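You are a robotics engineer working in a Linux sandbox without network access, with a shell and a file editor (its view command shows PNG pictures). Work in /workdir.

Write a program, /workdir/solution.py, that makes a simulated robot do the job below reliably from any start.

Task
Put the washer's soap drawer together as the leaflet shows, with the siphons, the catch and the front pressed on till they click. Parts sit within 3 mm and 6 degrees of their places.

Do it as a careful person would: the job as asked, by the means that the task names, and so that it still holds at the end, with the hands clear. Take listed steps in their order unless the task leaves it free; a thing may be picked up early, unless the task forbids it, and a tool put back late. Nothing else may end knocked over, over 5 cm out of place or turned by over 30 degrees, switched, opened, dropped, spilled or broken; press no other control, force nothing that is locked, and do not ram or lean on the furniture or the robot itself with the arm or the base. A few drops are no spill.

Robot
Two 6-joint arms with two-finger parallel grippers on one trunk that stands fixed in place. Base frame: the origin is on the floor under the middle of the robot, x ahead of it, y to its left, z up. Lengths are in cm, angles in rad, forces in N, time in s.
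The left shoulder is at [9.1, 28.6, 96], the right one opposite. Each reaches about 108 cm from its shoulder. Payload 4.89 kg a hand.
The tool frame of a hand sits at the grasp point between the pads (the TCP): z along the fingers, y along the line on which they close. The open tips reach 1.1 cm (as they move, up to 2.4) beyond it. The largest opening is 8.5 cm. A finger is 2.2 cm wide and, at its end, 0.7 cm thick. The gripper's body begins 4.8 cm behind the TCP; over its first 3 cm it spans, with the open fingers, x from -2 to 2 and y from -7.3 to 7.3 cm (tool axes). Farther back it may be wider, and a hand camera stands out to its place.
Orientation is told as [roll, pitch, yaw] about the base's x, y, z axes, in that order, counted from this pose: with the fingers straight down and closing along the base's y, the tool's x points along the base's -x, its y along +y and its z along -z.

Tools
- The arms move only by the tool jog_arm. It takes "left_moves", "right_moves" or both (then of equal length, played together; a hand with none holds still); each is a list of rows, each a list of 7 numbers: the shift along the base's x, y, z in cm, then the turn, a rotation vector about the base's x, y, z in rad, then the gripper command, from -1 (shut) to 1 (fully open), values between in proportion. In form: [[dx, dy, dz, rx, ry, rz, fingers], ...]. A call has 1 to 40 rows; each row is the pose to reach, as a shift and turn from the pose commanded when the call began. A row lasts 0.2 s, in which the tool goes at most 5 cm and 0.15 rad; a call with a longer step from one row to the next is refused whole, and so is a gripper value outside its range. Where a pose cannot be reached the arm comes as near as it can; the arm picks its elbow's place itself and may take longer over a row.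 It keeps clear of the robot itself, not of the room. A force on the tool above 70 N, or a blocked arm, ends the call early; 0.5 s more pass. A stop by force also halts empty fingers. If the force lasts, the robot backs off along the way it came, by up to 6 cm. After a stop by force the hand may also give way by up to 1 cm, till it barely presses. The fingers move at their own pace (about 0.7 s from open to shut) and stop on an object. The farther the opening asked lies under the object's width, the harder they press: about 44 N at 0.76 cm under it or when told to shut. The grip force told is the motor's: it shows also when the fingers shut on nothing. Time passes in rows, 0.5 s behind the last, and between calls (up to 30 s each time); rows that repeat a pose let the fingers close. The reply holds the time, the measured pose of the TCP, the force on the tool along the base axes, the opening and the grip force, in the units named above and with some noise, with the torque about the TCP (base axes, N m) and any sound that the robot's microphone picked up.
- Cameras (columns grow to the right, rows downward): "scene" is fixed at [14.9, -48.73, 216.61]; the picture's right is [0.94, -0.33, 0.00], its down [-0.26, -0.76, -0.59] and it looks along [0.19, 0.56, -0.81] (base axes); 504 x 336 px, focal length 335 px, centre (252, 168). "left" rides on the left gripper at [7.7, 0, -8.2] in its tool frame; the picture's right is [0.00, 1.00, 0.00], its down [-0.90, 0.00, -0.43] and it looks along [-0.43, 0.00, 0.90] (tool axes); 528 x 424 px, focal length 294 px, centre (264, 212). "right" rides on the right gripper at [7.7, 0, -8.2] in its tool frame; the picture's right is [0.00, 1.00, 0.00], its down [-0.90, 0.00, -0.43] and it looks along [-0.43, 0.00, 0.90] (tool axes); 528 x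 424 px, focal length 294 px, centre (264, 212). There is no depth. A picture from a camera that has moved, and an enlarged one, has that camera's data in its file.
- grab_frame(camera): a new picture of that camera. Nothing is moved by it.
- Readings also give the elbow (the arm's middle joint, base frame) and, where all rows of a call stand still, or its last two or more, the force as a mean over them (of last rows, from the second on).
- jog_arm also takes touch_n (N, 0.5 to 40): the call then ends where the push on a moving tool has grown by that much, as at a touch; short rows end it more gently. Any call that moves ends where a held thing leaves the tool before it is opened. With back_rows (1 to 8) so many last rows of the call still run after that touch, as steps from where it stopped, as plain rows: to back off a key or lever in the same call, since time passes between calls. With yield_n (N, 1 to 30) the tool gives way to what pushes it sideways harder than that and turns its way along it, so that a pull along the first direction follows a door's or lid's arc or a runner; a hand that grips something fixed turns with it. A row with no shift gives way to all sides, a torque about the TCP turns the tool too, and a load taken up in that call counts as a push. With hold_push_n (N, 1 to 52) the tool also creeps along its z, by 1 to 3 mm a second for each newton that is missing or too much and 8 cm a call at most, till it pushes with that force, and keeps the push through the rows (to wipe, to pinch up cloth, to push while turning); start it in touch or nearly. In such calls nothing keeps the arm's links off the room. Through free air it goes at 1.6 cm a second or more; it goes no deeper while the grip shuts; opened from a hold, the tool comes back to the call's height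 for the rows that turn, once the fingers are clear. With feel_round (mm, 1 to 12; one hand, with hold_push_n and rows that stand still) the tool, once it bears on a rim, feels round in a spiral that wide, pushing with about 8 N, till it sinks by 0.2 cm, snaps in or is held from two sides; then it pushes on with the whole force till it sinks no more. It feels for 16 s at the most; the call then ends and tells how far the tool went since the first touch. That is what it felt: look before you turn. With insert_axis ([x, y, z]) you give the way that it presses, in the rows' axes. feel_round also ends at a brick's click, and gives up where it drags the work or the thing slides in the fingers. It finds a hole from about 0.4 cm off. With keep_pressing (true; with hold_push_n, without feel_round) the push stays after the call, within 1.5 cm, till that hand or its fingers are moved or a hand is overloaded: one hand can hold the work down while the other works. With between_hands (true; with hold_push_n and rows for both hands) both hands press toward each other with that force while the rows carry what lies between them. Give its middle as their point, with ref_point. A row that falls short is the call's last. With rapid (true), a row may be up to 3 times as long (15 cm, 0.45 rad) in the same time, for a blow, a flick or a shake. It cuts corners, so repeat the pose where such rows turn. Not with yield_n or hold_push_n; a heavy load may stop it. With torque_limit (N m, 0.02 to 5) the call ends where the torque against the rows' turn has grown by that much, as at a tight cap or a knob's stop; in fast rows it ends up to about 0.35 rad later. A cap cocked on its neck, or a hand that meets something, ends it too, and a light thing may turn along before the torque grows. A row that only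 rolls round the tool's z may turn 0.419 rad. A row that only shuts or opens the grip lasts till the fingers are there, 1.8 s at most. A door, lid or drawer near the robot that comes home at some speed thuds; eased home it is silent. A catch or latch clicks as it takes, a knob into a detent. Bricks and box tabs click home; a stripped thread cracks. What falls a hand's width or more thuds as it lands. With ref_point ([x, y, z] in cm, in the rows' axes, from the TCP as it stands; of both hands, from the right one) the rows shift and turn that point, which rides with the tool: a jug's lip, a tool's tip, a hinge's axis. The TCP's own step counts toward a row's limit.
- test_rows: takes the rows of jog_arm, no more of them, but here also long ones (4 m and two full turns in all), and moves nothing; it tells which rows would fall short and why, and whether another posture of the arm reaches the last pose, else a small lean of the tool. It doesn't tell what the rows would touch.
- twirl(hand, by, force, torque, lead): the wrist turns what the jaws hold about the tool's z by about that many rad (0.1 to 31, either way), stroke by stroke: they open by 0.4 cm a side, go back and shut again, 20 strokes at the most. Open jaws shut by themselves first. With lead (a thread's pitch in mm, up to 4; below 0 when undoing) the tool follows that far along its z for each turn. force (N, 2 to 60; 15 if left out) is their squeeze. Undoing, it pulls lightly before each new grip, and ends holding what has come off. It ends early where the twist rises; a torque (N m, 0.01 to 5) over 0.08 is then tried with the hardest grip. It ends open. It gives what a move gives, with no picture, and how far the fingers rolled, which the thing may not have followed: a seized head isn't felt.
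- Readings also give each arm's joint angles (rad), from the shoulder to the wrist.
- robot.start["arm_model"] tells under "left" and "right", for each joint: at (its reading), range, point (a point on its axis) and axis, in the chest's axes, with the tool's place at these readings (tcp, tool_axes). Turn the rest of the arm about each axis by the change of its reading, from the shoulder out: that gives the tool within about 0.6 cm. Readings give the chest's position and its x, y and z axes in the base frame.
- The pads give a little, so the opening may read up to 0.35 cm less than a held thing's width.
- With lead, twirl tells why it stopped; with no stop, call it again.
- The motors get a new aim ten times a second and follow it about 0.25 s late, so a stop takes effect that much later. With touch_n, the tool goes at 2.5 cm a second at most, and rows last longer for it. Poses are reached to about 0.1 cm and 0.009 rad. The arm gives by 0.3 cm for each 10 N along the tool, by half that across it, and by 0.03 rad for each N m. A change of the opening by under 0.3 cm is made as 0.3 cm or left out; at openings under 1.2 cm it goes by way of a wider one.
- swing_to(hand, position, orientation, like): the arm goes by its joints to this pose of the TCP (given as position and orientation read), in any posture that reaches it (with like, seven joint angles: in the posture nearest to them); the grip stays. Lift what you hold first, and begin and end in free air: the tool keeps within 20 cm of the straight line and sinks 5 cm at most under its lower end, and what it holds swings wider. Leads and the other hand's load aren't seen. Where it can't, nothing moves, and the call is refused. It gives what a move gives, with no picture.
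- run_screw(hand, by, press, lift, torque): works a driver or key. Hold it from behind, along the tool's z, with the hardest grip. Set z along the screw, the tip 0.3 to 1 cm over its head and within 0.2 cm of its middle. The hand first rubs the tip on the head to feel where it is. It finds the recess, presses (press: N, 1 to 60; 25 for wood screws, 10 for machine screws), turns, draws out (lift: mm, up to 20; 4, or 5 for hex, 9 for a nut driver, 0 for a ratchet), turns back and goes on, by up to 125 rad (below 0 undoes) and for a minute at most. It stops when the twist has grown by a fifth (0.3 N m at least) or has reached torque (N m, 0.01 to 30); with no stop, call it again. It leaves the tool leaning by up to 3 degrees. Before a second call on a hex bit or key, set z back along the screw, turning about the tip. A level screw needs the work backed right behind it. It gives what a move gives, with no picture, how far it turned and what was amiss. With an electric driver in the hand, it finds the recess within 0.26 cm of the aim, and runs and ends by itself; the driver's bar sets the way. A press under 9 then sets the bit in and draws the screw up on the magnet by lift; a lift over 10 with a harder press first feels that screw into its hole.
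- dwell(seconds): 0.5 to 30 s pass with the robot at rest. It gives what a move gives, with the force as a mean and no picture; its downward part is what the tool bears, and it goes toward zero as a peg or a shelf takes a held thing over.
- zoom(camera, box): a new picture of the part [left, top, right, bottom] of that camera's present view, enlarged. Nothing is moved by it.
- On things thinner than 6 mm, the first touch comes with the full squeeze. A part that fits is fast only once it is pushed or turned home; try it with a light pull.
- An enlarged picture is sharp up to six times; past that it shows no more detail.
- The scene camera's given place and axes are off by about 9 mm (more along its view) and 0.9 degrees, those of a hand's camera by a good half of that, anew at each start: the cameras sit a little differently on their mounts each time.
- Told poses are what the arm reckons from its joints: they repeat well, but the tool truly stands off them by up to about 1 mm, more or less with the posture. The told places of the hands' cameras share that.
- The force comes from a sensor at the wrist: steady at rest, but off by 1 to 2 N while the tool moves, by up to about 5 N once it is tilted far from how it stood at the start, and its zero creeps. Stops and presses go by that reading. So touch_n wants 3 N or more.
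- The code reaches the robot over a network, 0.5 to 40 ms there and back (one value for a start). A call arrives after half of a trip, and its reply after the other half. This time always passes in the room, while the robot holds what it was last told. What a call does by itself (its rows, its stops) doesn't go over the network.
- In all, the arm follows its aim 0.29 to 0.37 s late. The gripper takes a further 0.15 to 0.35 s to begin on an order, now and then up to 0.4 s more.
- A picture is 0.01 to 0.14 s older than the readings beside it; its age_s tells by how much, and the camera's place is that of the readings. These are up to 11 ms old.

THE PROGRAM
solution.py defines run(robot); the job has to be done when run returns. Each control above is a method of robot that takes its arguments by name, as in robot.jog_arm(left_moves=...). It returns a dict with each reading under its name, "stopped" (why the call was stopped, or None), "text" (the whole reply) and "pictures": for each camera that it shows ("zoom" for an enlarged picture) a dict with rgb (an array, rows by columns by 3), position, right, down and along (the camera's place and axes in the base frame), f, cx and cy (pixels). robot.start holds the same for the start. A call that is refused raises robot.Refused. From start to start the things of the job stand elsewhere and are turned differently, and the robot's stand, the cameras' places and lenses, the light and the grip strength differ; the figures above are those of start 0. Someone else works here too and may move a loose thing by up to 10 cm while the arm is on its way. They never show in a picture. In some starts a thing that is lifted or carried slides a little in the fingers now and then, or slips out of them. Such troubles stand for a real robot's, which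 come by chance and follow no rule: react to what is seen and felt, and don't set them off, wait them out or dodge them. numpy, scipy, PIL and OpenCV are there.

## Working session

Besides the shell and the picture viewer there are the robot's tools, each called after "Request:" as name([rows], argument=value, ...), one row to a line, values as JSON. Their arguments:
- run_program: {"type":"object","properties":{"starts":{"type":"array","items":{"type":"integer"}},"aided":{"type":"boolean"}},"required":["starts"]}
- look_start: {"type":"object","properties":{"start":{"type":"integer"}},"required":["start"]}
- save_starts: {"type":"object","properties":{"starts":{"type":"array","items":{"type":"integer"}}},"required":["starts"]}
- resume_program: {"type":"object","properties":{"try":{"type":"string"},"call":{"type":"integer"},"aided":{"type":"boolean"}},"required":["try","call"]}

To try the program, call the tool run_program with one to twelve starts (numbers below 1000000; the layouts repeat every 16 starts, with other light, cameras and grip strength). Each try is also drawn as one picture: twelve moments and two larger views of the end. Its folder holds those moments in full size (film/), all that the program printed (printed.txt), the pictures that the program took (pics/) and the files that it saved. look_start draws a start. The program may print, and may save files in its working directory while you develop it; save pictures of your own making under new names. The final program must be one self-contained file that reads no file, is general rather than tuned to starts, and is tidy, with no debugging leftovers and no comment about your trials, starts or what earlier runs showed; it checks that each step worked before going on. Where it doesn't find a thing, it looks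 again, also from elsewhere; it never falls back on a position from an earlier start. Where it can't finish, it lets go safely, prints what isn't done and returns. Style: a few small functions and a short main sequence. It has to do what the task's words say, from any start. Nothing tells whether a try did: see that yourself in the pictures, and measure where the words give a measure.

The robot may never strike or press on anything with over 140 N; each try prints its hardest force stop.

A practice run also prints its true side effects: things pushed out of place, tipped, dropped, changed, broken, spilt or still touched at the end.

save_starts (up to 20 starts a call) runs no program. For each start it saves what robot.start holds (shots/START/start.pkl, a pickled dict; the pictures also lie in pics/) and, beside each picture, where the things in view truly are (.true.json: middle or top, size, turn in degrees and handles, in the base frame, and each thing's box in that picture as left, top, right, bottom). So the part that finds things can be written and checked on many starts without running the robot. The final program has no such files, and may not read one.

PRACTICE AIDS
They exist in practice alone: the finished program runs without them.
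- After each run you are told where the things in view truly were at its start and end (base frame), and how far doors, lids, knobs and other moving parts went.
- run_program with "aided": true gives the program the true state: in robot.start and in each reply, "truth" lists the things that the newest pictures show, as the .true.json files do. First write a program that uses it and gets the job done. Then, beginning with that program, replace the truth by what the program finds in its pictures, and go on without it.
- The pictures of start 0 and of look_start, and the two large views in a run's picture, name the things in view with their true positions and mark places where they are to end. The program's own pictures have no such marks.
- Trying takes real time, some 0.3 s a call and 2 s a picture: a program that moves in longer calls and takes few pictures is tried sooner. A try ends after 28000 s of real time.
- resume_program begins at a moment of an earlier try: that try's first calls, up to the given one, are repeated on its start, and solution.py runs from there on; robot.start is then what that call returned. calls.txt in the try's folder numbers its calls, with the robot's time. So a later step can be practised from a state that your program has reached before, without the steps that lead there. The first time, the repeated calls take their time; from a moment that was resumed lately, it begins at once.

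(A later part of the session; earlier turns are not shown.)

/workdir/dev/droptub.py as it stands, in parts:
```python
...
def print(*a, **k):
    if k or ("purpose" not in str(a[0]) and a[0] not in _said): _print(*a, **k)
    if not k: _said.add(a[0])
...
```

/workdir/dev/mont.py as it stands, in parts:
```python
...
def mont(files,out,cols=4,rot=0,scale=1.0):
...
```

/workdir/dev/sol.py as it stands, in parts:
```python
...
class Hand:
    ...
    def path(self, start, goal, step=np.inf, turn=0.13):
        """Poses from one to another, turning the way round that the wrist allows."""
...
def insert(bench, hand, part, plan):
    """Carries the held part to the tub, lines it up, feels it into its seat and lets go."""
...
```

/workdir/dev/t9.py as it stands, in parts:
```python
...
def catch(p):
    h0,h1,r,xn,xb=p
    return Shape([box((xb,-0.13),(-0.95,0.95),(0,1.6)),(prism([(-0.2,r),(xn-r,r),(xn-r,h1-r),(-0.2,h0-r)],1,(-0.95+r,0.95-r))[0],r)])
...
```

```bash
cd /workdir; md5sum solution.py runs/031_start401/solution.py; ls runs/031_start401/pics/*.png | wc -l; ls runs/031_start401/pics/*.png | xargs -n1 basename | tr '\n' ' ' | cut -c1-1500; cat dev/mont.py
```

```text
5b96b35ef328a3017a65b00c8864785e  solution.py
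5b96b35ef328a3017a65b00c8864785e  runs/031_start401/solution.py
155
000_left.png 000_right.png 000_scene.png 003_left.png 007_right.png 010_right.png 012_zoom.png 015_zoom.png 017_zoom.png 020_right.png 024_zoom.png 027_zoom.png 029_zoom.png 032_left.png 034_zoom.png 037_zoom.png 039_zoom.png 042_left.png 044_zoom.png 047_zoom.png 049_zoom.png 052_left.png 054_zoom.png 057_zoom.png 059_zoom.png 062_left.png 066_right.png 068_zoom.png 071_zoom.png 073_zoom.png 076_right.png 078_zoom.png 081_zoom.png 083_zoom.png 086_right.png 088_zoom.png 091_zoom.png 093_zoom.png 097_zoom.png 099_zoom.png 102_zoom.png 106_zoom.png 108_zoom.png 110_zoom.png 113_right.png 116_zoom.png 120_zoom.png 122_zoom.png 139_zoom.png 141_zoom.png 145_zoom.png 150_zoom.png 153_zoom.png 155_zoom.png 163_zoom.png 164_zoom.png 167_zoom.png 168_zoom.png 190_zoom.png 191_zoom.png 194_zoom.png 197_zoom.png 199_zoom.png 205_zoom.png 206_zoom.png 209_zoom.png 210_zoom.png 232_zoom.png 233_zoom.png 236_zoom.png 239_zoom.png 241_zoom.png 253_zoom.png 254_zoom.png 261_right.png 264_zoom.png 266_zoom.png 268_zoom.png 273_zoom.png 275_zoom.png 277_zoom.png 279_left.png 283_zoom.png 285_zoom.png 287_zoom.png 293_zoom.png 296_zoom.png 298_zoom.png 314_right.png 317_zoom.png 319_zoom.png 322_zoom.png 326_zoom.png 328_zoom.png 330_zoom.png 332_left.png 334_zoom.png 336_zoom.png 338_zoom.png 342_zoom.png 345_zoom.png 347_zoom.png 360_zoom.png 361_zoom.png 365_zoom.png 366_zoom.png 381_zoom.png 382_zoom.png 387_zoom.png 390_zoom.png 392_zoom.png 398_zoom.png 399_zoom.png 402_zoom.png 403_zoo
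import sys
from PIL import Image, ImageDraw
def mont(files,out,cols=4,rot=0,scale=1.0):
    ims=[Image.open(f).convert('RGB') if isinstance(f,str) else Image.fromarray(f) for f in files]
    if rot: ims=[i.rotate(rot,expand=True) for i in ims]
    if scale!=1: ims=[i.resize((int(i.width*scale),int(i.height*scale)),Image.LANCZOS) for i in ims]
    w=max(i.width for i in ims); h=max(i.height for i in ims)
    rows=(len(ims)+cols-1)//cols
    W=Image.new('RGB',(w*cols,h*rows))
    for k,i in enumerate(ims):
        W.paste(i,(w*(k%cols),h*(k//cols)))
        if isinstance(files[k],str): ImageDraw.Draw(W).text((w*(k%cols)+3,h*(k//cols)+3),'/'.join(files[k].split('/')[-3::2]),fill=(255,0,255))
    W.save(out)
if __name__=='__main__':
    mont(sys.argv[5:],sys.argv[1],int(sys.argv[2]),int(sys.argv[3]),float(sys.argv[4]))
```

Request:
run_program(starts=[408,409,410,411,412,413,414,415])

```text
start 408: the program ran to its end; ended at 624 s after 411 calls; force stops 0; side effects: none; picture: runs/032_start408/film.png
truly, at the start (base frame, cm): dispenser drawer tub middle [80.1, 3.5, 76.5], turned -76.0 degrees; orange gate middle [82.9, 37.7, 77.3], turned -111.0 degrees; teal baffle middle [79.4, 28.4, 77.3], turned -111.0 degrees; softener grille middle [68.6, -24.0, 75.7], turned -90.0 degrees; blue siphon middle [72.1, 41.8, 77.1], turned -111.0 degrees; green siphon middle [68.6, 32.4, 77.1], turned -111.0 degrees; release catch middle [68.5, -34.3, 75.2], turned -90.0 degrees; drawer front middle [78.5, -29.0, 77.8], turned 180.0 degrees; siphon tray middle [75.5, 35.1, 74.9], turned -111.0 degrees; drawer front tray middle [73.5, -29.0, 74.7], turned -90.0 degrees
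truly, at the end (base frame, cm): dispenser drawer tub middle [79.8, 1.6, 76.5], turned -76.0 degrees; orange gate middle [74.3, 3.7, 77.3], turned -76.0 degrees; teal baffle middle [84.8, 1.2, 77.3], turned -76.0 degrees; softener grille middle [81.8, -6.5, 78.9], turned -75.0 degrees; blue siphon middle [79.1, 4.4, 77.1], turned -142.0 degrees; green siphon middle [82.6, 9.9, 77.1], turned -123.0 degrees; release catch middle [77.6, 10.1, 78.6], turned -76.0 degrees; drawer front middle [83.0, -11.3, 77.4], turned -76.0 degrees; siphon tray middle [75.5, 35.1, 74.9], turned -111.0 degrees
The drawer is put together.

start 409: the program ran to its end; ended at 590 s after 389 calls; force stops 0; side effects: none; picture: runs/032_start409/film.png
truly, at the start (base frame, cm): dispenser drawer tub middle [84.1, 3.4, 76.5], turned -101.0 degrees; orange gate middle [82.9, 40.6, 77.3], turned -77.0 degrees; teal baffle middle [85.2, 30.9, 77.3], turned -77.0 degrees; softener grille middle [73.4, -22.2, 75.7], turned -91.0 degrees; blue siphon middle [71.7, 38.0, 77.1], turned -77.0 degrees; green siphon middle [74.0, 28.2, 77.1], turned -77.0 degrees; release catch middle [73.2, -32.5, 75.2], turned -91.0 degrees; drawer front middle [83.2, -27.4, 77.8], turned 179.0 degrees; siphon tray middle [78.2, 34.4, 74.9], turned -77.0 degrees; drawer front tray middle [78.3, -27.3, 74.7], turned -91.0 degrees
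truly, at the end (base frame, cm): dispenser drawer tub middle [77.5, -0.5, 76.5], turned -101.0 degrees; orange gate middle [73.4, 3.8, 77.3], turned -101.0 degrees; teal baffle middle [81.8, -2.9, 77.3], turned -101.0 degrees; softener grille middle [75.9, -8.7, 78.9], turned -102.0 degrees; blue siphon middle [78.0, 2.3, 77.1], turned -105.0 degrees; green siphon middle [83.6, 5.8, 77.1], turned -86.0 degrees; release catch middle [79.2, 8.2, 78.6], turned -101.0 degrees; drawer front middle [74.9, -13.5, 77.4], turned -101.0 degrees
The drawer is put together.

start 410: the program ran to its end; ended at 566 s after 382 calls; force stops 0; side effects: none; picture: runs/032_start410/film.png
truly, at the start (base frame, cm): dispenser drawer tub middle [74.0, 1.6, 76.5], turned -103.0 degrees; orange gate middle [73.0, 40.3, 77.3], turned -116.0 degrees; teal baffle middle [68.6, 31.3, 77.3], turned -116.0 degrees; softener grille middle [64.7, -23.3, 75.7], turned -99.0 degrees; blue siphon middle [62.7, 45.4, 77.1], turned -116.0 degrees; green siphon middle [58.2, 36.4, 77.1], turned -116.0 degrees; release catch middle [63.0, -33.4, 75.2], turned -99.0 degrees; drawer front middle [73.7, -29.8, 77.8], turned 171.0 degrees; siphon tray middle [65.4, 38.5, 74.9], turned -116.0 degrees; drawer front tray middle [68.8, -29.0, 74.7], turned -99.0 degrees
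truly, at the end (base frame, cm): dispenser drawer tub middle [74.4, 1.3, 76.5], turned -103.0 degrees; orange gate middle [70.5, 5.6, 77.3], turned -103.0 degrees; teal baffle middle [78.7, -1.4, 77.3], turned -103.0 degrees; softener grille middle [72.5, -6.8, 78.9], turned -103.0 degrees; blue siphon middle [75.0, 4.1, 77.1], turned -142.0 degrees; green siphon middle [80.7, 7.4, 77.1], turned -134.0 degrees; drawer front middle [71.4, -11.6, 77.4], turned -103.0 degrees; siphon tray middle [65.4, 38.5, 74.9], turned -116.0 degrees; drawer front tray middle [68.8, -29.0, 74.7], turned -99.0 degrees
The drawer is put together.

start 411: the program ran to its end; ended at 629 s after 421 calls; force stops 0; side effects: none; picture: runs/032_start411/film.png
truly, at the start (base frame, cm): dispenser drawer tub middle [77.6, -9.1, 76.5], turned -104.0 degrees; orange gate middle [80.3, 28.8, 77.3], turned -98.0 degrees; teal baffle middle [78.9, 18.9, 77.3], turned -98.0 degrees; softener grille middle [69.1, -41.6, 75.7], turned -87.0 degrees; blue siphon middle [68.9, 30.4, 77.1], turned -98.0 degrees; green siphon middle [67.5, 20.5, 77.1], turned -98.0 degrees; release catch middle [69.7, -51.9, 75.2], turned -87.0 degrees; drawer front middle [79.3, -46.0, 77.8], turned -177.0 degrees; siphon tray middle [73.6, 24.7, 74.9], turned -98.0 degrees; drawer front tray middle [74.3, -46.3, 74.7], turned -87.0 degrees
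truly, at the end (base frame, cm): dispenser drawer tub middle [74.5, -6.7, 76.5], turned -104.0 degrees; orange gate middle [70.7, -2.2, 77.3], turned -104.0 degrees; teal baffle middle [78.8, -9.4, 77.3], turned -104.0 degrees; softener grille middle [72.5, -14.8, 78.9], turned -104.0 degrees; blue siphon middle [75.3, -3.9, 77.1], turned -125.0 degrees; green siphon middle [81.0, -0.7, 77.1], turned -116.0 degrees; release catch middle [76.7, 1.8, 78.6], turned -104.0 degrees; drawer front middle [71.3, -19.6, 77.4], turned -104.0 degrees; drawer front tray middle [74.3, -46.3, 74.7], turned -87.0 degrees
The drawer is put together.

start 412: the program ran to its end; ended at 772 s after 489 calls; force stops 0; side effects: none; picture: runs/032_start412/film.png
truly, at the start (base frame, cm): dispenser drawer tub middle [75.2, -6.8, 76.5], turned -101.0 degrees; orange gate middle [80.8, 34.2, 77.3], turned -100.0 degrees; teal baffle middle [79.0, 24.3, 77.3], turned -100.0 degrees; softener grille middle [68.6, -37.5, 75.7], turned -73.0 degrees; blue siphon middle [69.4, 36.2, 77.1], turned -100.0 degrees; green siphon middle [67.7, 26.4, 77.1], turned -100.0 degrees; release catch middle [71.6, -47.3, 75.2], turned -73.0 degrees; drawer front middle [79.6, -39.4, 77.8], turned -163.0 degrees; drawer front tray middle [74.9, -40.8, 74.7], turned -73.0 degrees; siphon tray middle [74.0, 30.3, 74.9], turned -100.0 degrees
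truly, at the end (base frame, cm): dispenser drawer tub middle [75.6, -6.9, 76.5], turned -101.0 degrees; orange gate middle [71.5, -2.7, 77.3], turned -101.0 degrees; teal baffle middle [80.0, -9.4, 77.3], turned -101.0 degrees; softener grille middle [74.0, -15.0, 78.9], turned -101.0 degrees; blue siphon middle [76.1, -4.1, 77.1], turned -127.0 degrees; green siphon middle [81.7, -0.6, 77.1], turned -115.0 degrees; release catch middle [77.3, 1.7, 78.6], turned -100.0 degrees; drawer front middle [73.0, -19.9, 77.4], turned -101.0 degrees; drawer front tray middle [74.9, -40.8, 74.7], turned -73.0 degrees
front: the front slipped out of the fingers
The drawer is put together.

start 413: the program ran to its end; ended at 557 s after 381 calls; force stops 0; side effects: none; picture: runs/032_start413/film.png
truly, at the start (base frame, cm): dispenser drawer tub middle [73.5, 4.0, 76.5], turned -109.0 degrees; orange gate middle [77.4, 43.7, 77.3], turned -107.0 degrees; teal baffle middle [74.4, 34.1, 77.3], turned -107.0 degrees; softener grille middle [65.1, -22.6, 75.7], turned -94.0 degrees; blue siphon middle [66.4, 47.1, 77.1], turned -107.0 degrees; green siphon middle [63.5, 37.5, 77.1], turned -107.0 degrees; release catch middle [64.4, -32.9, 75.2], turned -94.0 degrees; drawer front middle [74.7, -28.3, 77.8], turned 176.0 degrees; siphon tray middle [70.2, 40.7, 74.9], turned -107.0 degrees; drawer front tray middle [69.8, -27.9, 74.7], turned -94.0 degrees
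truly, at the end (base frame, cm): dispenser drawer tub middle [73.7, 4.0, 76.5], turned -110.0 degrees; orange gate middle [70.3, 8.7, 77.3], turned -110.0 degrees; teal baffle middle [77.6, 0.8, 77.3], turned -110.0 degrees; softener grille middle [70.9, -3.8, 78.9], turned -109.0 degrees; blue siphon middle [74.6, 6.7, 77.1], turned -151.0 degrees; green siphon middle [80.7, 9.3, 77.1], turned -130.0 degrees; release catch middle [76.6, 12.3, 78.6], turned -110.0 degrees; drawer front middle [69.2, -8.5, 77.4], turned -109.0 degrees; siphon tray middle [70.2, 40.7, 74.9], turned -107.0 degrees
The drawer is put together.

start 414: the program ran to its end; ended at 678 s after 436 calls; force stops 0; side effects: none; picture: runs/032_start414/film.png
truly, at the start (base frame, cm): dispenser drawer tub middle [88.3, -0.8, 76.5], turned -88.0 degrees; orange gate middle [93.1, 35.9, 77.3], turned -97.0 degrees; teal baffle middle [91.8, 26.0, 77.3], turned -97.0 degrees; softener grille middle [82.5, -28.3, 75.7], turned -103.0 degrees; blue siphon middle [81.7, 37.4, 77.1], turned -97.0 degrees; green siphon middle [80.4, 27.5, 77.1], turned -97.0 degrees; release catch middle [80.3, -38.3, 75.2], turned -103.0 degrees; drawer front middle [91.1, -35.4, 77.8], turned 167.0 degrees; siphon tray middle [86.5, 31.7, 74.9], turned -97.0 degrees
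truly, at the end (base frame, cm): dispenser drawer tub middle [78.2, -1.0, 76.5], turned -88.0 degrees; orange gate middle [73.2, 2.3, 77.3], turned -88.0 degrees; teal baffle middle [83.0, -2.4, 77.3], turned -88.0 degrees; softener grille middle [78.4, -9.3, 78.9], turned -88.0 degrees; blue siphon middle [78.1, 1.9, 77.1], turned -120.0 degrees; green siphon middle [82.7, 6.6, 77.1], turned -122.0 degrees; drawer front middle [78.6, -14.2, 77.4], turned -88.0 degrees
grille: the grille is not where it was
The drawer is put together.

start 415: the program ran to its end; ended at 601 s after 403 calls; force stops 0; side effects: none; picture: runs/032_start415/film.png
truly, at the start (base frame, cm): dispenser drawer tub middle [84.5, -3.5, 76.5], turned -105.0 degrees; orange gate middle [83.9, 39.5, 77.3], turned -72.0 degrees; teal baffle middle [87.0, 30.0, 77.3], turned -72.0 degrees; softener grille middle [73.5, -32.0, 75.7], turned -66.0 degrees; blue siphon middle [72.9, 35.9, 77.1], turned -72.0 degrees; green siphon middle [76.1, 26.4, 77.1], turned -72.0 degrees; release catch middle [77.7, -41.4, 75.2], turned -66.0 degrees; drawer front middle [84.6, -32.5, 77.8], turned -156.0 degrees; drawer front tray middle [80.1, -34.5, 74.7], turned -66.0 degrees; siphon tray middle [79.7, 32.9, 74.9], turned -72.0 degrees
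truly, at the end (base frame, cm): dispenser drawer tub middle [78.0, -1.4, 76.5], turned -105.0 degrees; orange gate middle [74.3, 3.2, 77.3], turned -105.0 degrees; teal baffle middle [82.2, -4.2, 77.3], turned -105.0 degrees; softener grille middle [75.8, -9.4, 78.9], turned -106.0 degrees; blue siphon middle [78.8, 1.4, 77.1], turned -98.0 degrees; green siphon middle [84.6, 4.4, 77.1], turned -88.0 degrees; release catch middle [80.3, 7.1, 78.6], turned -105.0 degrees; drawer front middle [74.5, -14.2, 77.4], turned -105.0 degrees
The drawer is put together.
```

```bash
cd /workdir; cat > /tmp/meas.py <<'E'
import numpy as np
# tub(x,y,yaw), gate, baffle, grille, blue, green, catch, front: (x,y,yaw)
D={
400:[(76.4,2.7,-90),(71.7,6.1,-90),(81.3,1.1,-90),(76.4,-5.6,-90),(76.5,5.6),(81.3,10.1),(76.5,11.5,-90),(76.4,-10.6,-90)],
401:[(77.7,-4.3,-82),(72.5,-1.5,-82),(82.6,-5.2,98),(78.8,-12.5,-82),(77.3,-1.4),(81.4,3.7),(76.5,4.4,-82),(79.4,-17.4,-82)],
402:[(76.4,4.4,-86),(71.3,7.4,-86),(81.2,3.2,-86),(77.0,-3.9,-86),(76.1,7.3),(80.6,12.1),(75.7,13.2,-86),(77.3,-8.8,-86)],
403:[(76.5,-.1,-71),(70.8,1.5,-70),(81.5,0,-71),(79.3,-7.9,-70),(75.5,2.6),(78.6,8.5),(73.6,8.2,-70),(80.9,-12.6,-71)],
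404:[(74.2,-8.4,-87),(69.2,-5.1,-87),(79.1,-9.7,-87),(74.5,-16.6,-87),(74.0,-5.5),(78.6,-.7),None,(74.8,-21.6,-87)],
405:[(79.7,3.3,-71),(74.0,4.9,-71),(84.7,3.4,-71),(82.4,-4.6,-71),(78.7,6.0),(81.8,11.8),(76.8,11.6,-71),(84.0,-9.2,-71)],
406:[(75.8,.9,-106),(72.2,5.5,-106),(80.0,-2.0,-106),(73.6,-7.0,-106),(76.6,3.7),(82.5,6.7),(78.2,9.4,-106),(72.2,-11.8,-106)],
407:[(77.7,-2.0,-94),(73.1,1.8,-94),(82.3,-3.8,-94),(77.2,-10.3,-94),(77.9,.9),(82.9,5.1),(78.3,6.8,-93),(76.8,-15.2,-94)],
408:[(79.8,1.6,-76),(74.3,3.7,-76),(84.8,1.2,-76),(81.8,-6.5,-75),(79.1,4.4),(82.6,9.9),(77.6,10.1,-76),(83.0,-11.3,-76)],
409:[(77.5,-.5,-101),(73.4,3.8,-101),(81.8,-2.9,-101),(75.9,-8.7,-102),(78.0,2.3),(83.6,5.8),(79.2,8.2,-101),(74.9,-13.5,-101)],
410:[(74.4,1.3,-103),(70.5,5.6,-103),(78.7,-1.4,-103),(72.5,-6.8,-103),(75.0,4.1),(80.7,7.4),None,(71.4,-11.6,-103)],
411:[(74.5,-6.7,-104),(70.7,-2.2,-104),(78.8,-9.4,-104),(72.5,-14.8,-104),(75.3,-3.9),(81.0,-.7),(76.7,1.8,-104),(71.3,-19.6,-104)],
412:[(75.6,-6.9,-101),(71.5,-2.7,-101),(80.0,-9.4,-101),(74.0,-15.0,-101),(76.1,-4.1),(81.7,-.6),(77.3,1.7,-100),(73.0,-19.9,-101)],
413:[(73.7,4.0,-110),(70.3,8.7,-110),(77.6,.8,-110),(70.9,-3.8,-109),(74.6,6.7),(80.7,9.3),(76.6,12.3,-110),(69.2,-8.5,-109)],
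414:[(78.2,-1.0,-88),(73.2,2.3,-88),(83.0,-2.4,-88),(78.4,-9.3,-88),(78.1,1.9),(82.7,6.6),None,(78.6,-14.2,-88)],
415:[(78.0,-1.4,-105),(74.3,3.2,-105),(82.2,-4.2,-105),(75.8,-9.4,-106),(78.8,1.4),(84.6,4.4),(80.3,7.1,-105),(74.5,-14.2,-105)]}
S=[(-3,-4.8),(2,4.8),(8.7,0),(-2.5,0),(-7,4.8),(-8.42,0),(13.62,0)]
for s,(t,*P) in D.items():
    o=[]
    for p,q in zip(P,S):
        if p is None: o.append('   -   '); continue
        d=(complex(*p[:2])-complex(*t[:2]))*np.exp(-1j*np.radians(t[2]))+0.4-complex(*q)
        o.append(f'{10*abs(d):.1f}mm/'+(f'{(p[2]-t[2]+90)%180-90:+d}' if len(p)>2 else ' o'))
    print(s,*o)
E
python3 /tmp/meas.py
python3 - <<'E'
import sys,glob; sys.path.insert(0,'/workdir/dev')
from mont import mont
import numpy as np, cv2
from PIL import Image
def zooms(d): return sorted(glob.glob(d+'/pics/*_zoom.png'))
def frac(f,lo,hi):
    h=cv2.cvtColor(np.array(Image.open(f).convert('RGB')),cv2.COLOR_RGB2HSV); return ((h[...,0]>=lo)&(h[...,0]<=hi)&(h[...,1]>120)).mean()
out=[]
for d in ('runs/031_start404','runs/032_start410','runs/032_start414'):
    z=zooms('/workdir/'+d); out+=z[-10:-8]   # the check of the catch, before the front is taken
mont(out,'/tmp/catch.png',3,0,0.8)
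z=[f for f in zooms('/workdir/runs/031_start401') if frac(f,82,96)>.03]; print([f[-12:-9] for f in z]); mont(z[:16],'/tmp/baffle.png',4,0,0.6)
E
```

```text
400 1.0mm/+0 1.0mm/+0 0.0mm/+0 1.0mm/ o 1.0mm/ o 1.0mm/+0 0.8mm/+0
401 1.0mm/+0 0.8mm/+0 0.6mm/+0 0.3mm/ o 0.2mm/ o 0.4mm/+0 1.4mm/+0
402 0.9mm/+0 1.2mm/+0 0.3mm/+0 1.0mm/ o 0.7mm/ o 0.8mm/+0 0.3mm/+0
403 0.8mm/+1 0.8mm/+0 1.1mm/+1 0.7mm/ o 0.5mm/ o 0.5mm/+1 1.0mm/+0
404 1.6mm/+0 0.5mm/+0 1.6mm/+0 0.5mm/ o 0.6mm/ o    -    0.9mm/+0
405 0.8mm/+0 0.8mm/+0 0.5mm/+0 0.7mm/ o 0.7mm/ o 0.5mm/+0 0.0mm/+0
406 0.8mm/+0 0.5mm/+0 1.2mm/+0 0.1mm/ o 0.5mm/ o 0.4mm/+0 0.4mm/+0
407 0.9mm/+0 1.5mm/+0 0.8mm/+0 0.1mm/ o 1.2mm/ o 0.2mm/+1 0.3mm/+0
408 0.4mm/+0 0.5mm/+0 0.5mm/+1 0.1mm/ o 0.8mm/ o 0.9mm/+0 0.7mm/+0
409 0.6mm/+0 1.4mm/+0 0.5mm/-1 0.7mm/ o 0.5mm/ o 0.5mm/+0 0.8mm/+0
410 0.9mm/+0 0.6mm/+0 0.4mm/+0 0.6mm/ o 0.5mm/ o    -    0.3mm/+0
411 0.5mm/+0 0.3mm/+0 0.5mm/+0 1.0mm/ o 0.6mm/ o 0.9mm/+0 0.7mm/+0
412 0.6mm/+0 0.2mm/+0 0.5mm/+0 0.7mm/ o 0.5mm/ o 0.6mm/+1 0.8mm/+0
413 1.5mm/+0 0.8mm/+0 0.4mm/+1 1.0mm/ o 0.4mm/ o 1.2mm/+0 0.8mm/+1
414 1.1mm/+0 0.6mm/+0 0.9mm/+0 0.0mm/ o 0.5mm/ o    -    0.6mm/+0
415 0.9mm/+0 0.3mm/+0 0.5mm/-1 0.5mm/ o 1.2mm/ o 0.3mm/+0 0.8mm/+0
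['047', '049', '236', '239', '241', '253', '254', '283', '287', '293', '296', '298', '334', '336', '338', '342', '345', '347', '360', '365', '382']
```

View /tmp/catch.png

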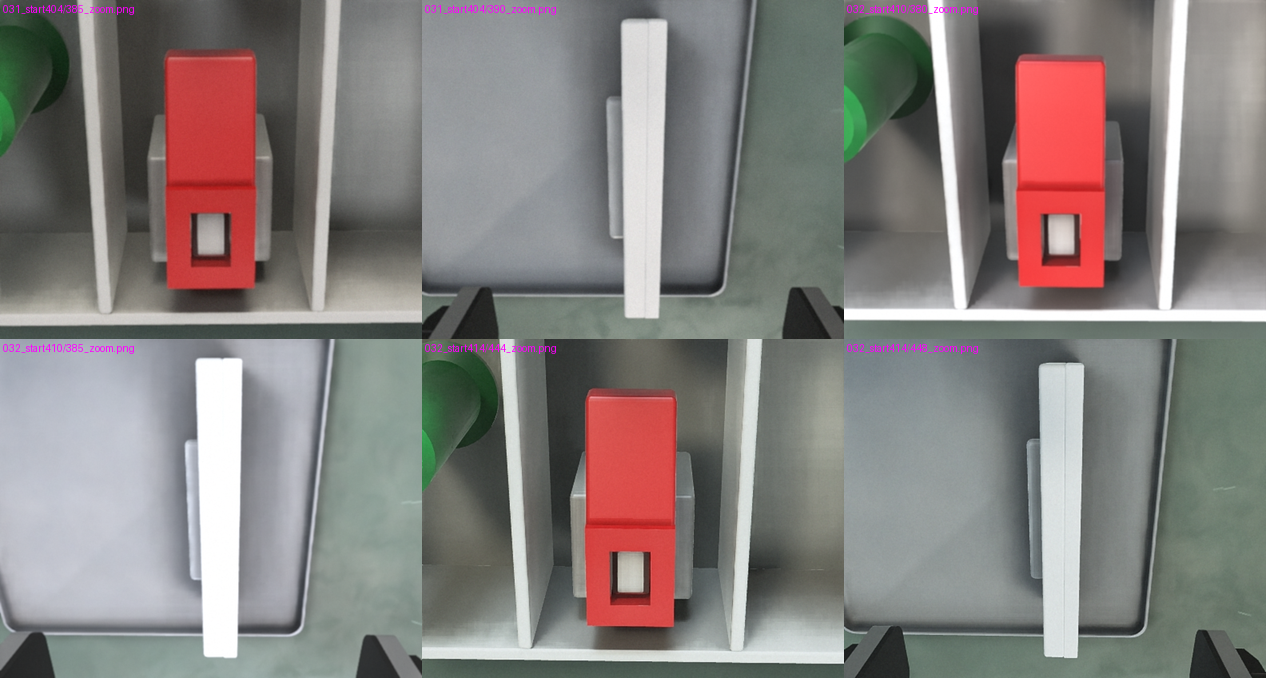

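View /tmp/baffle.png

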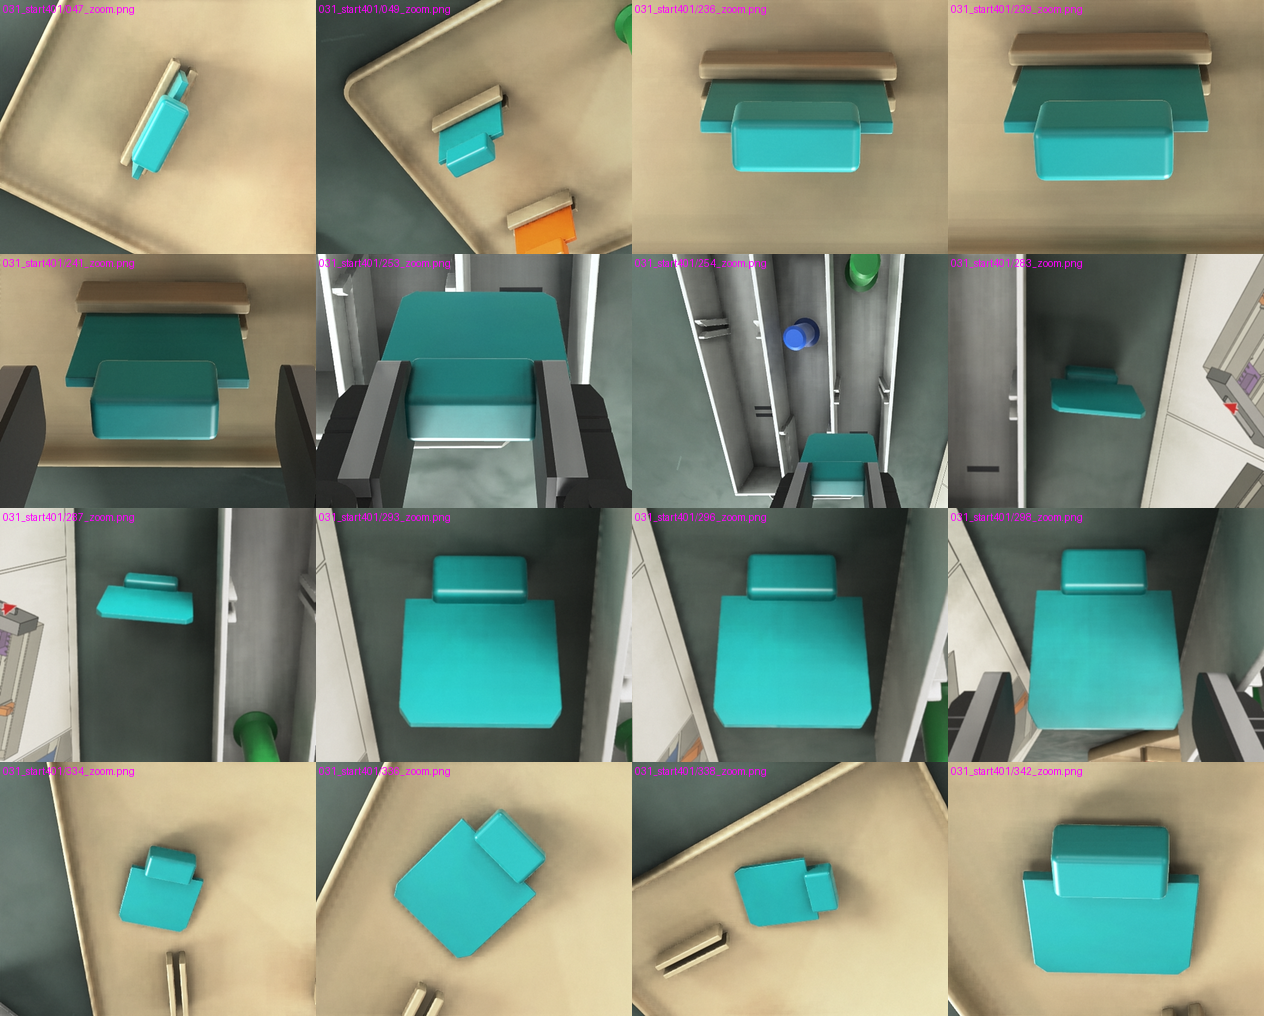

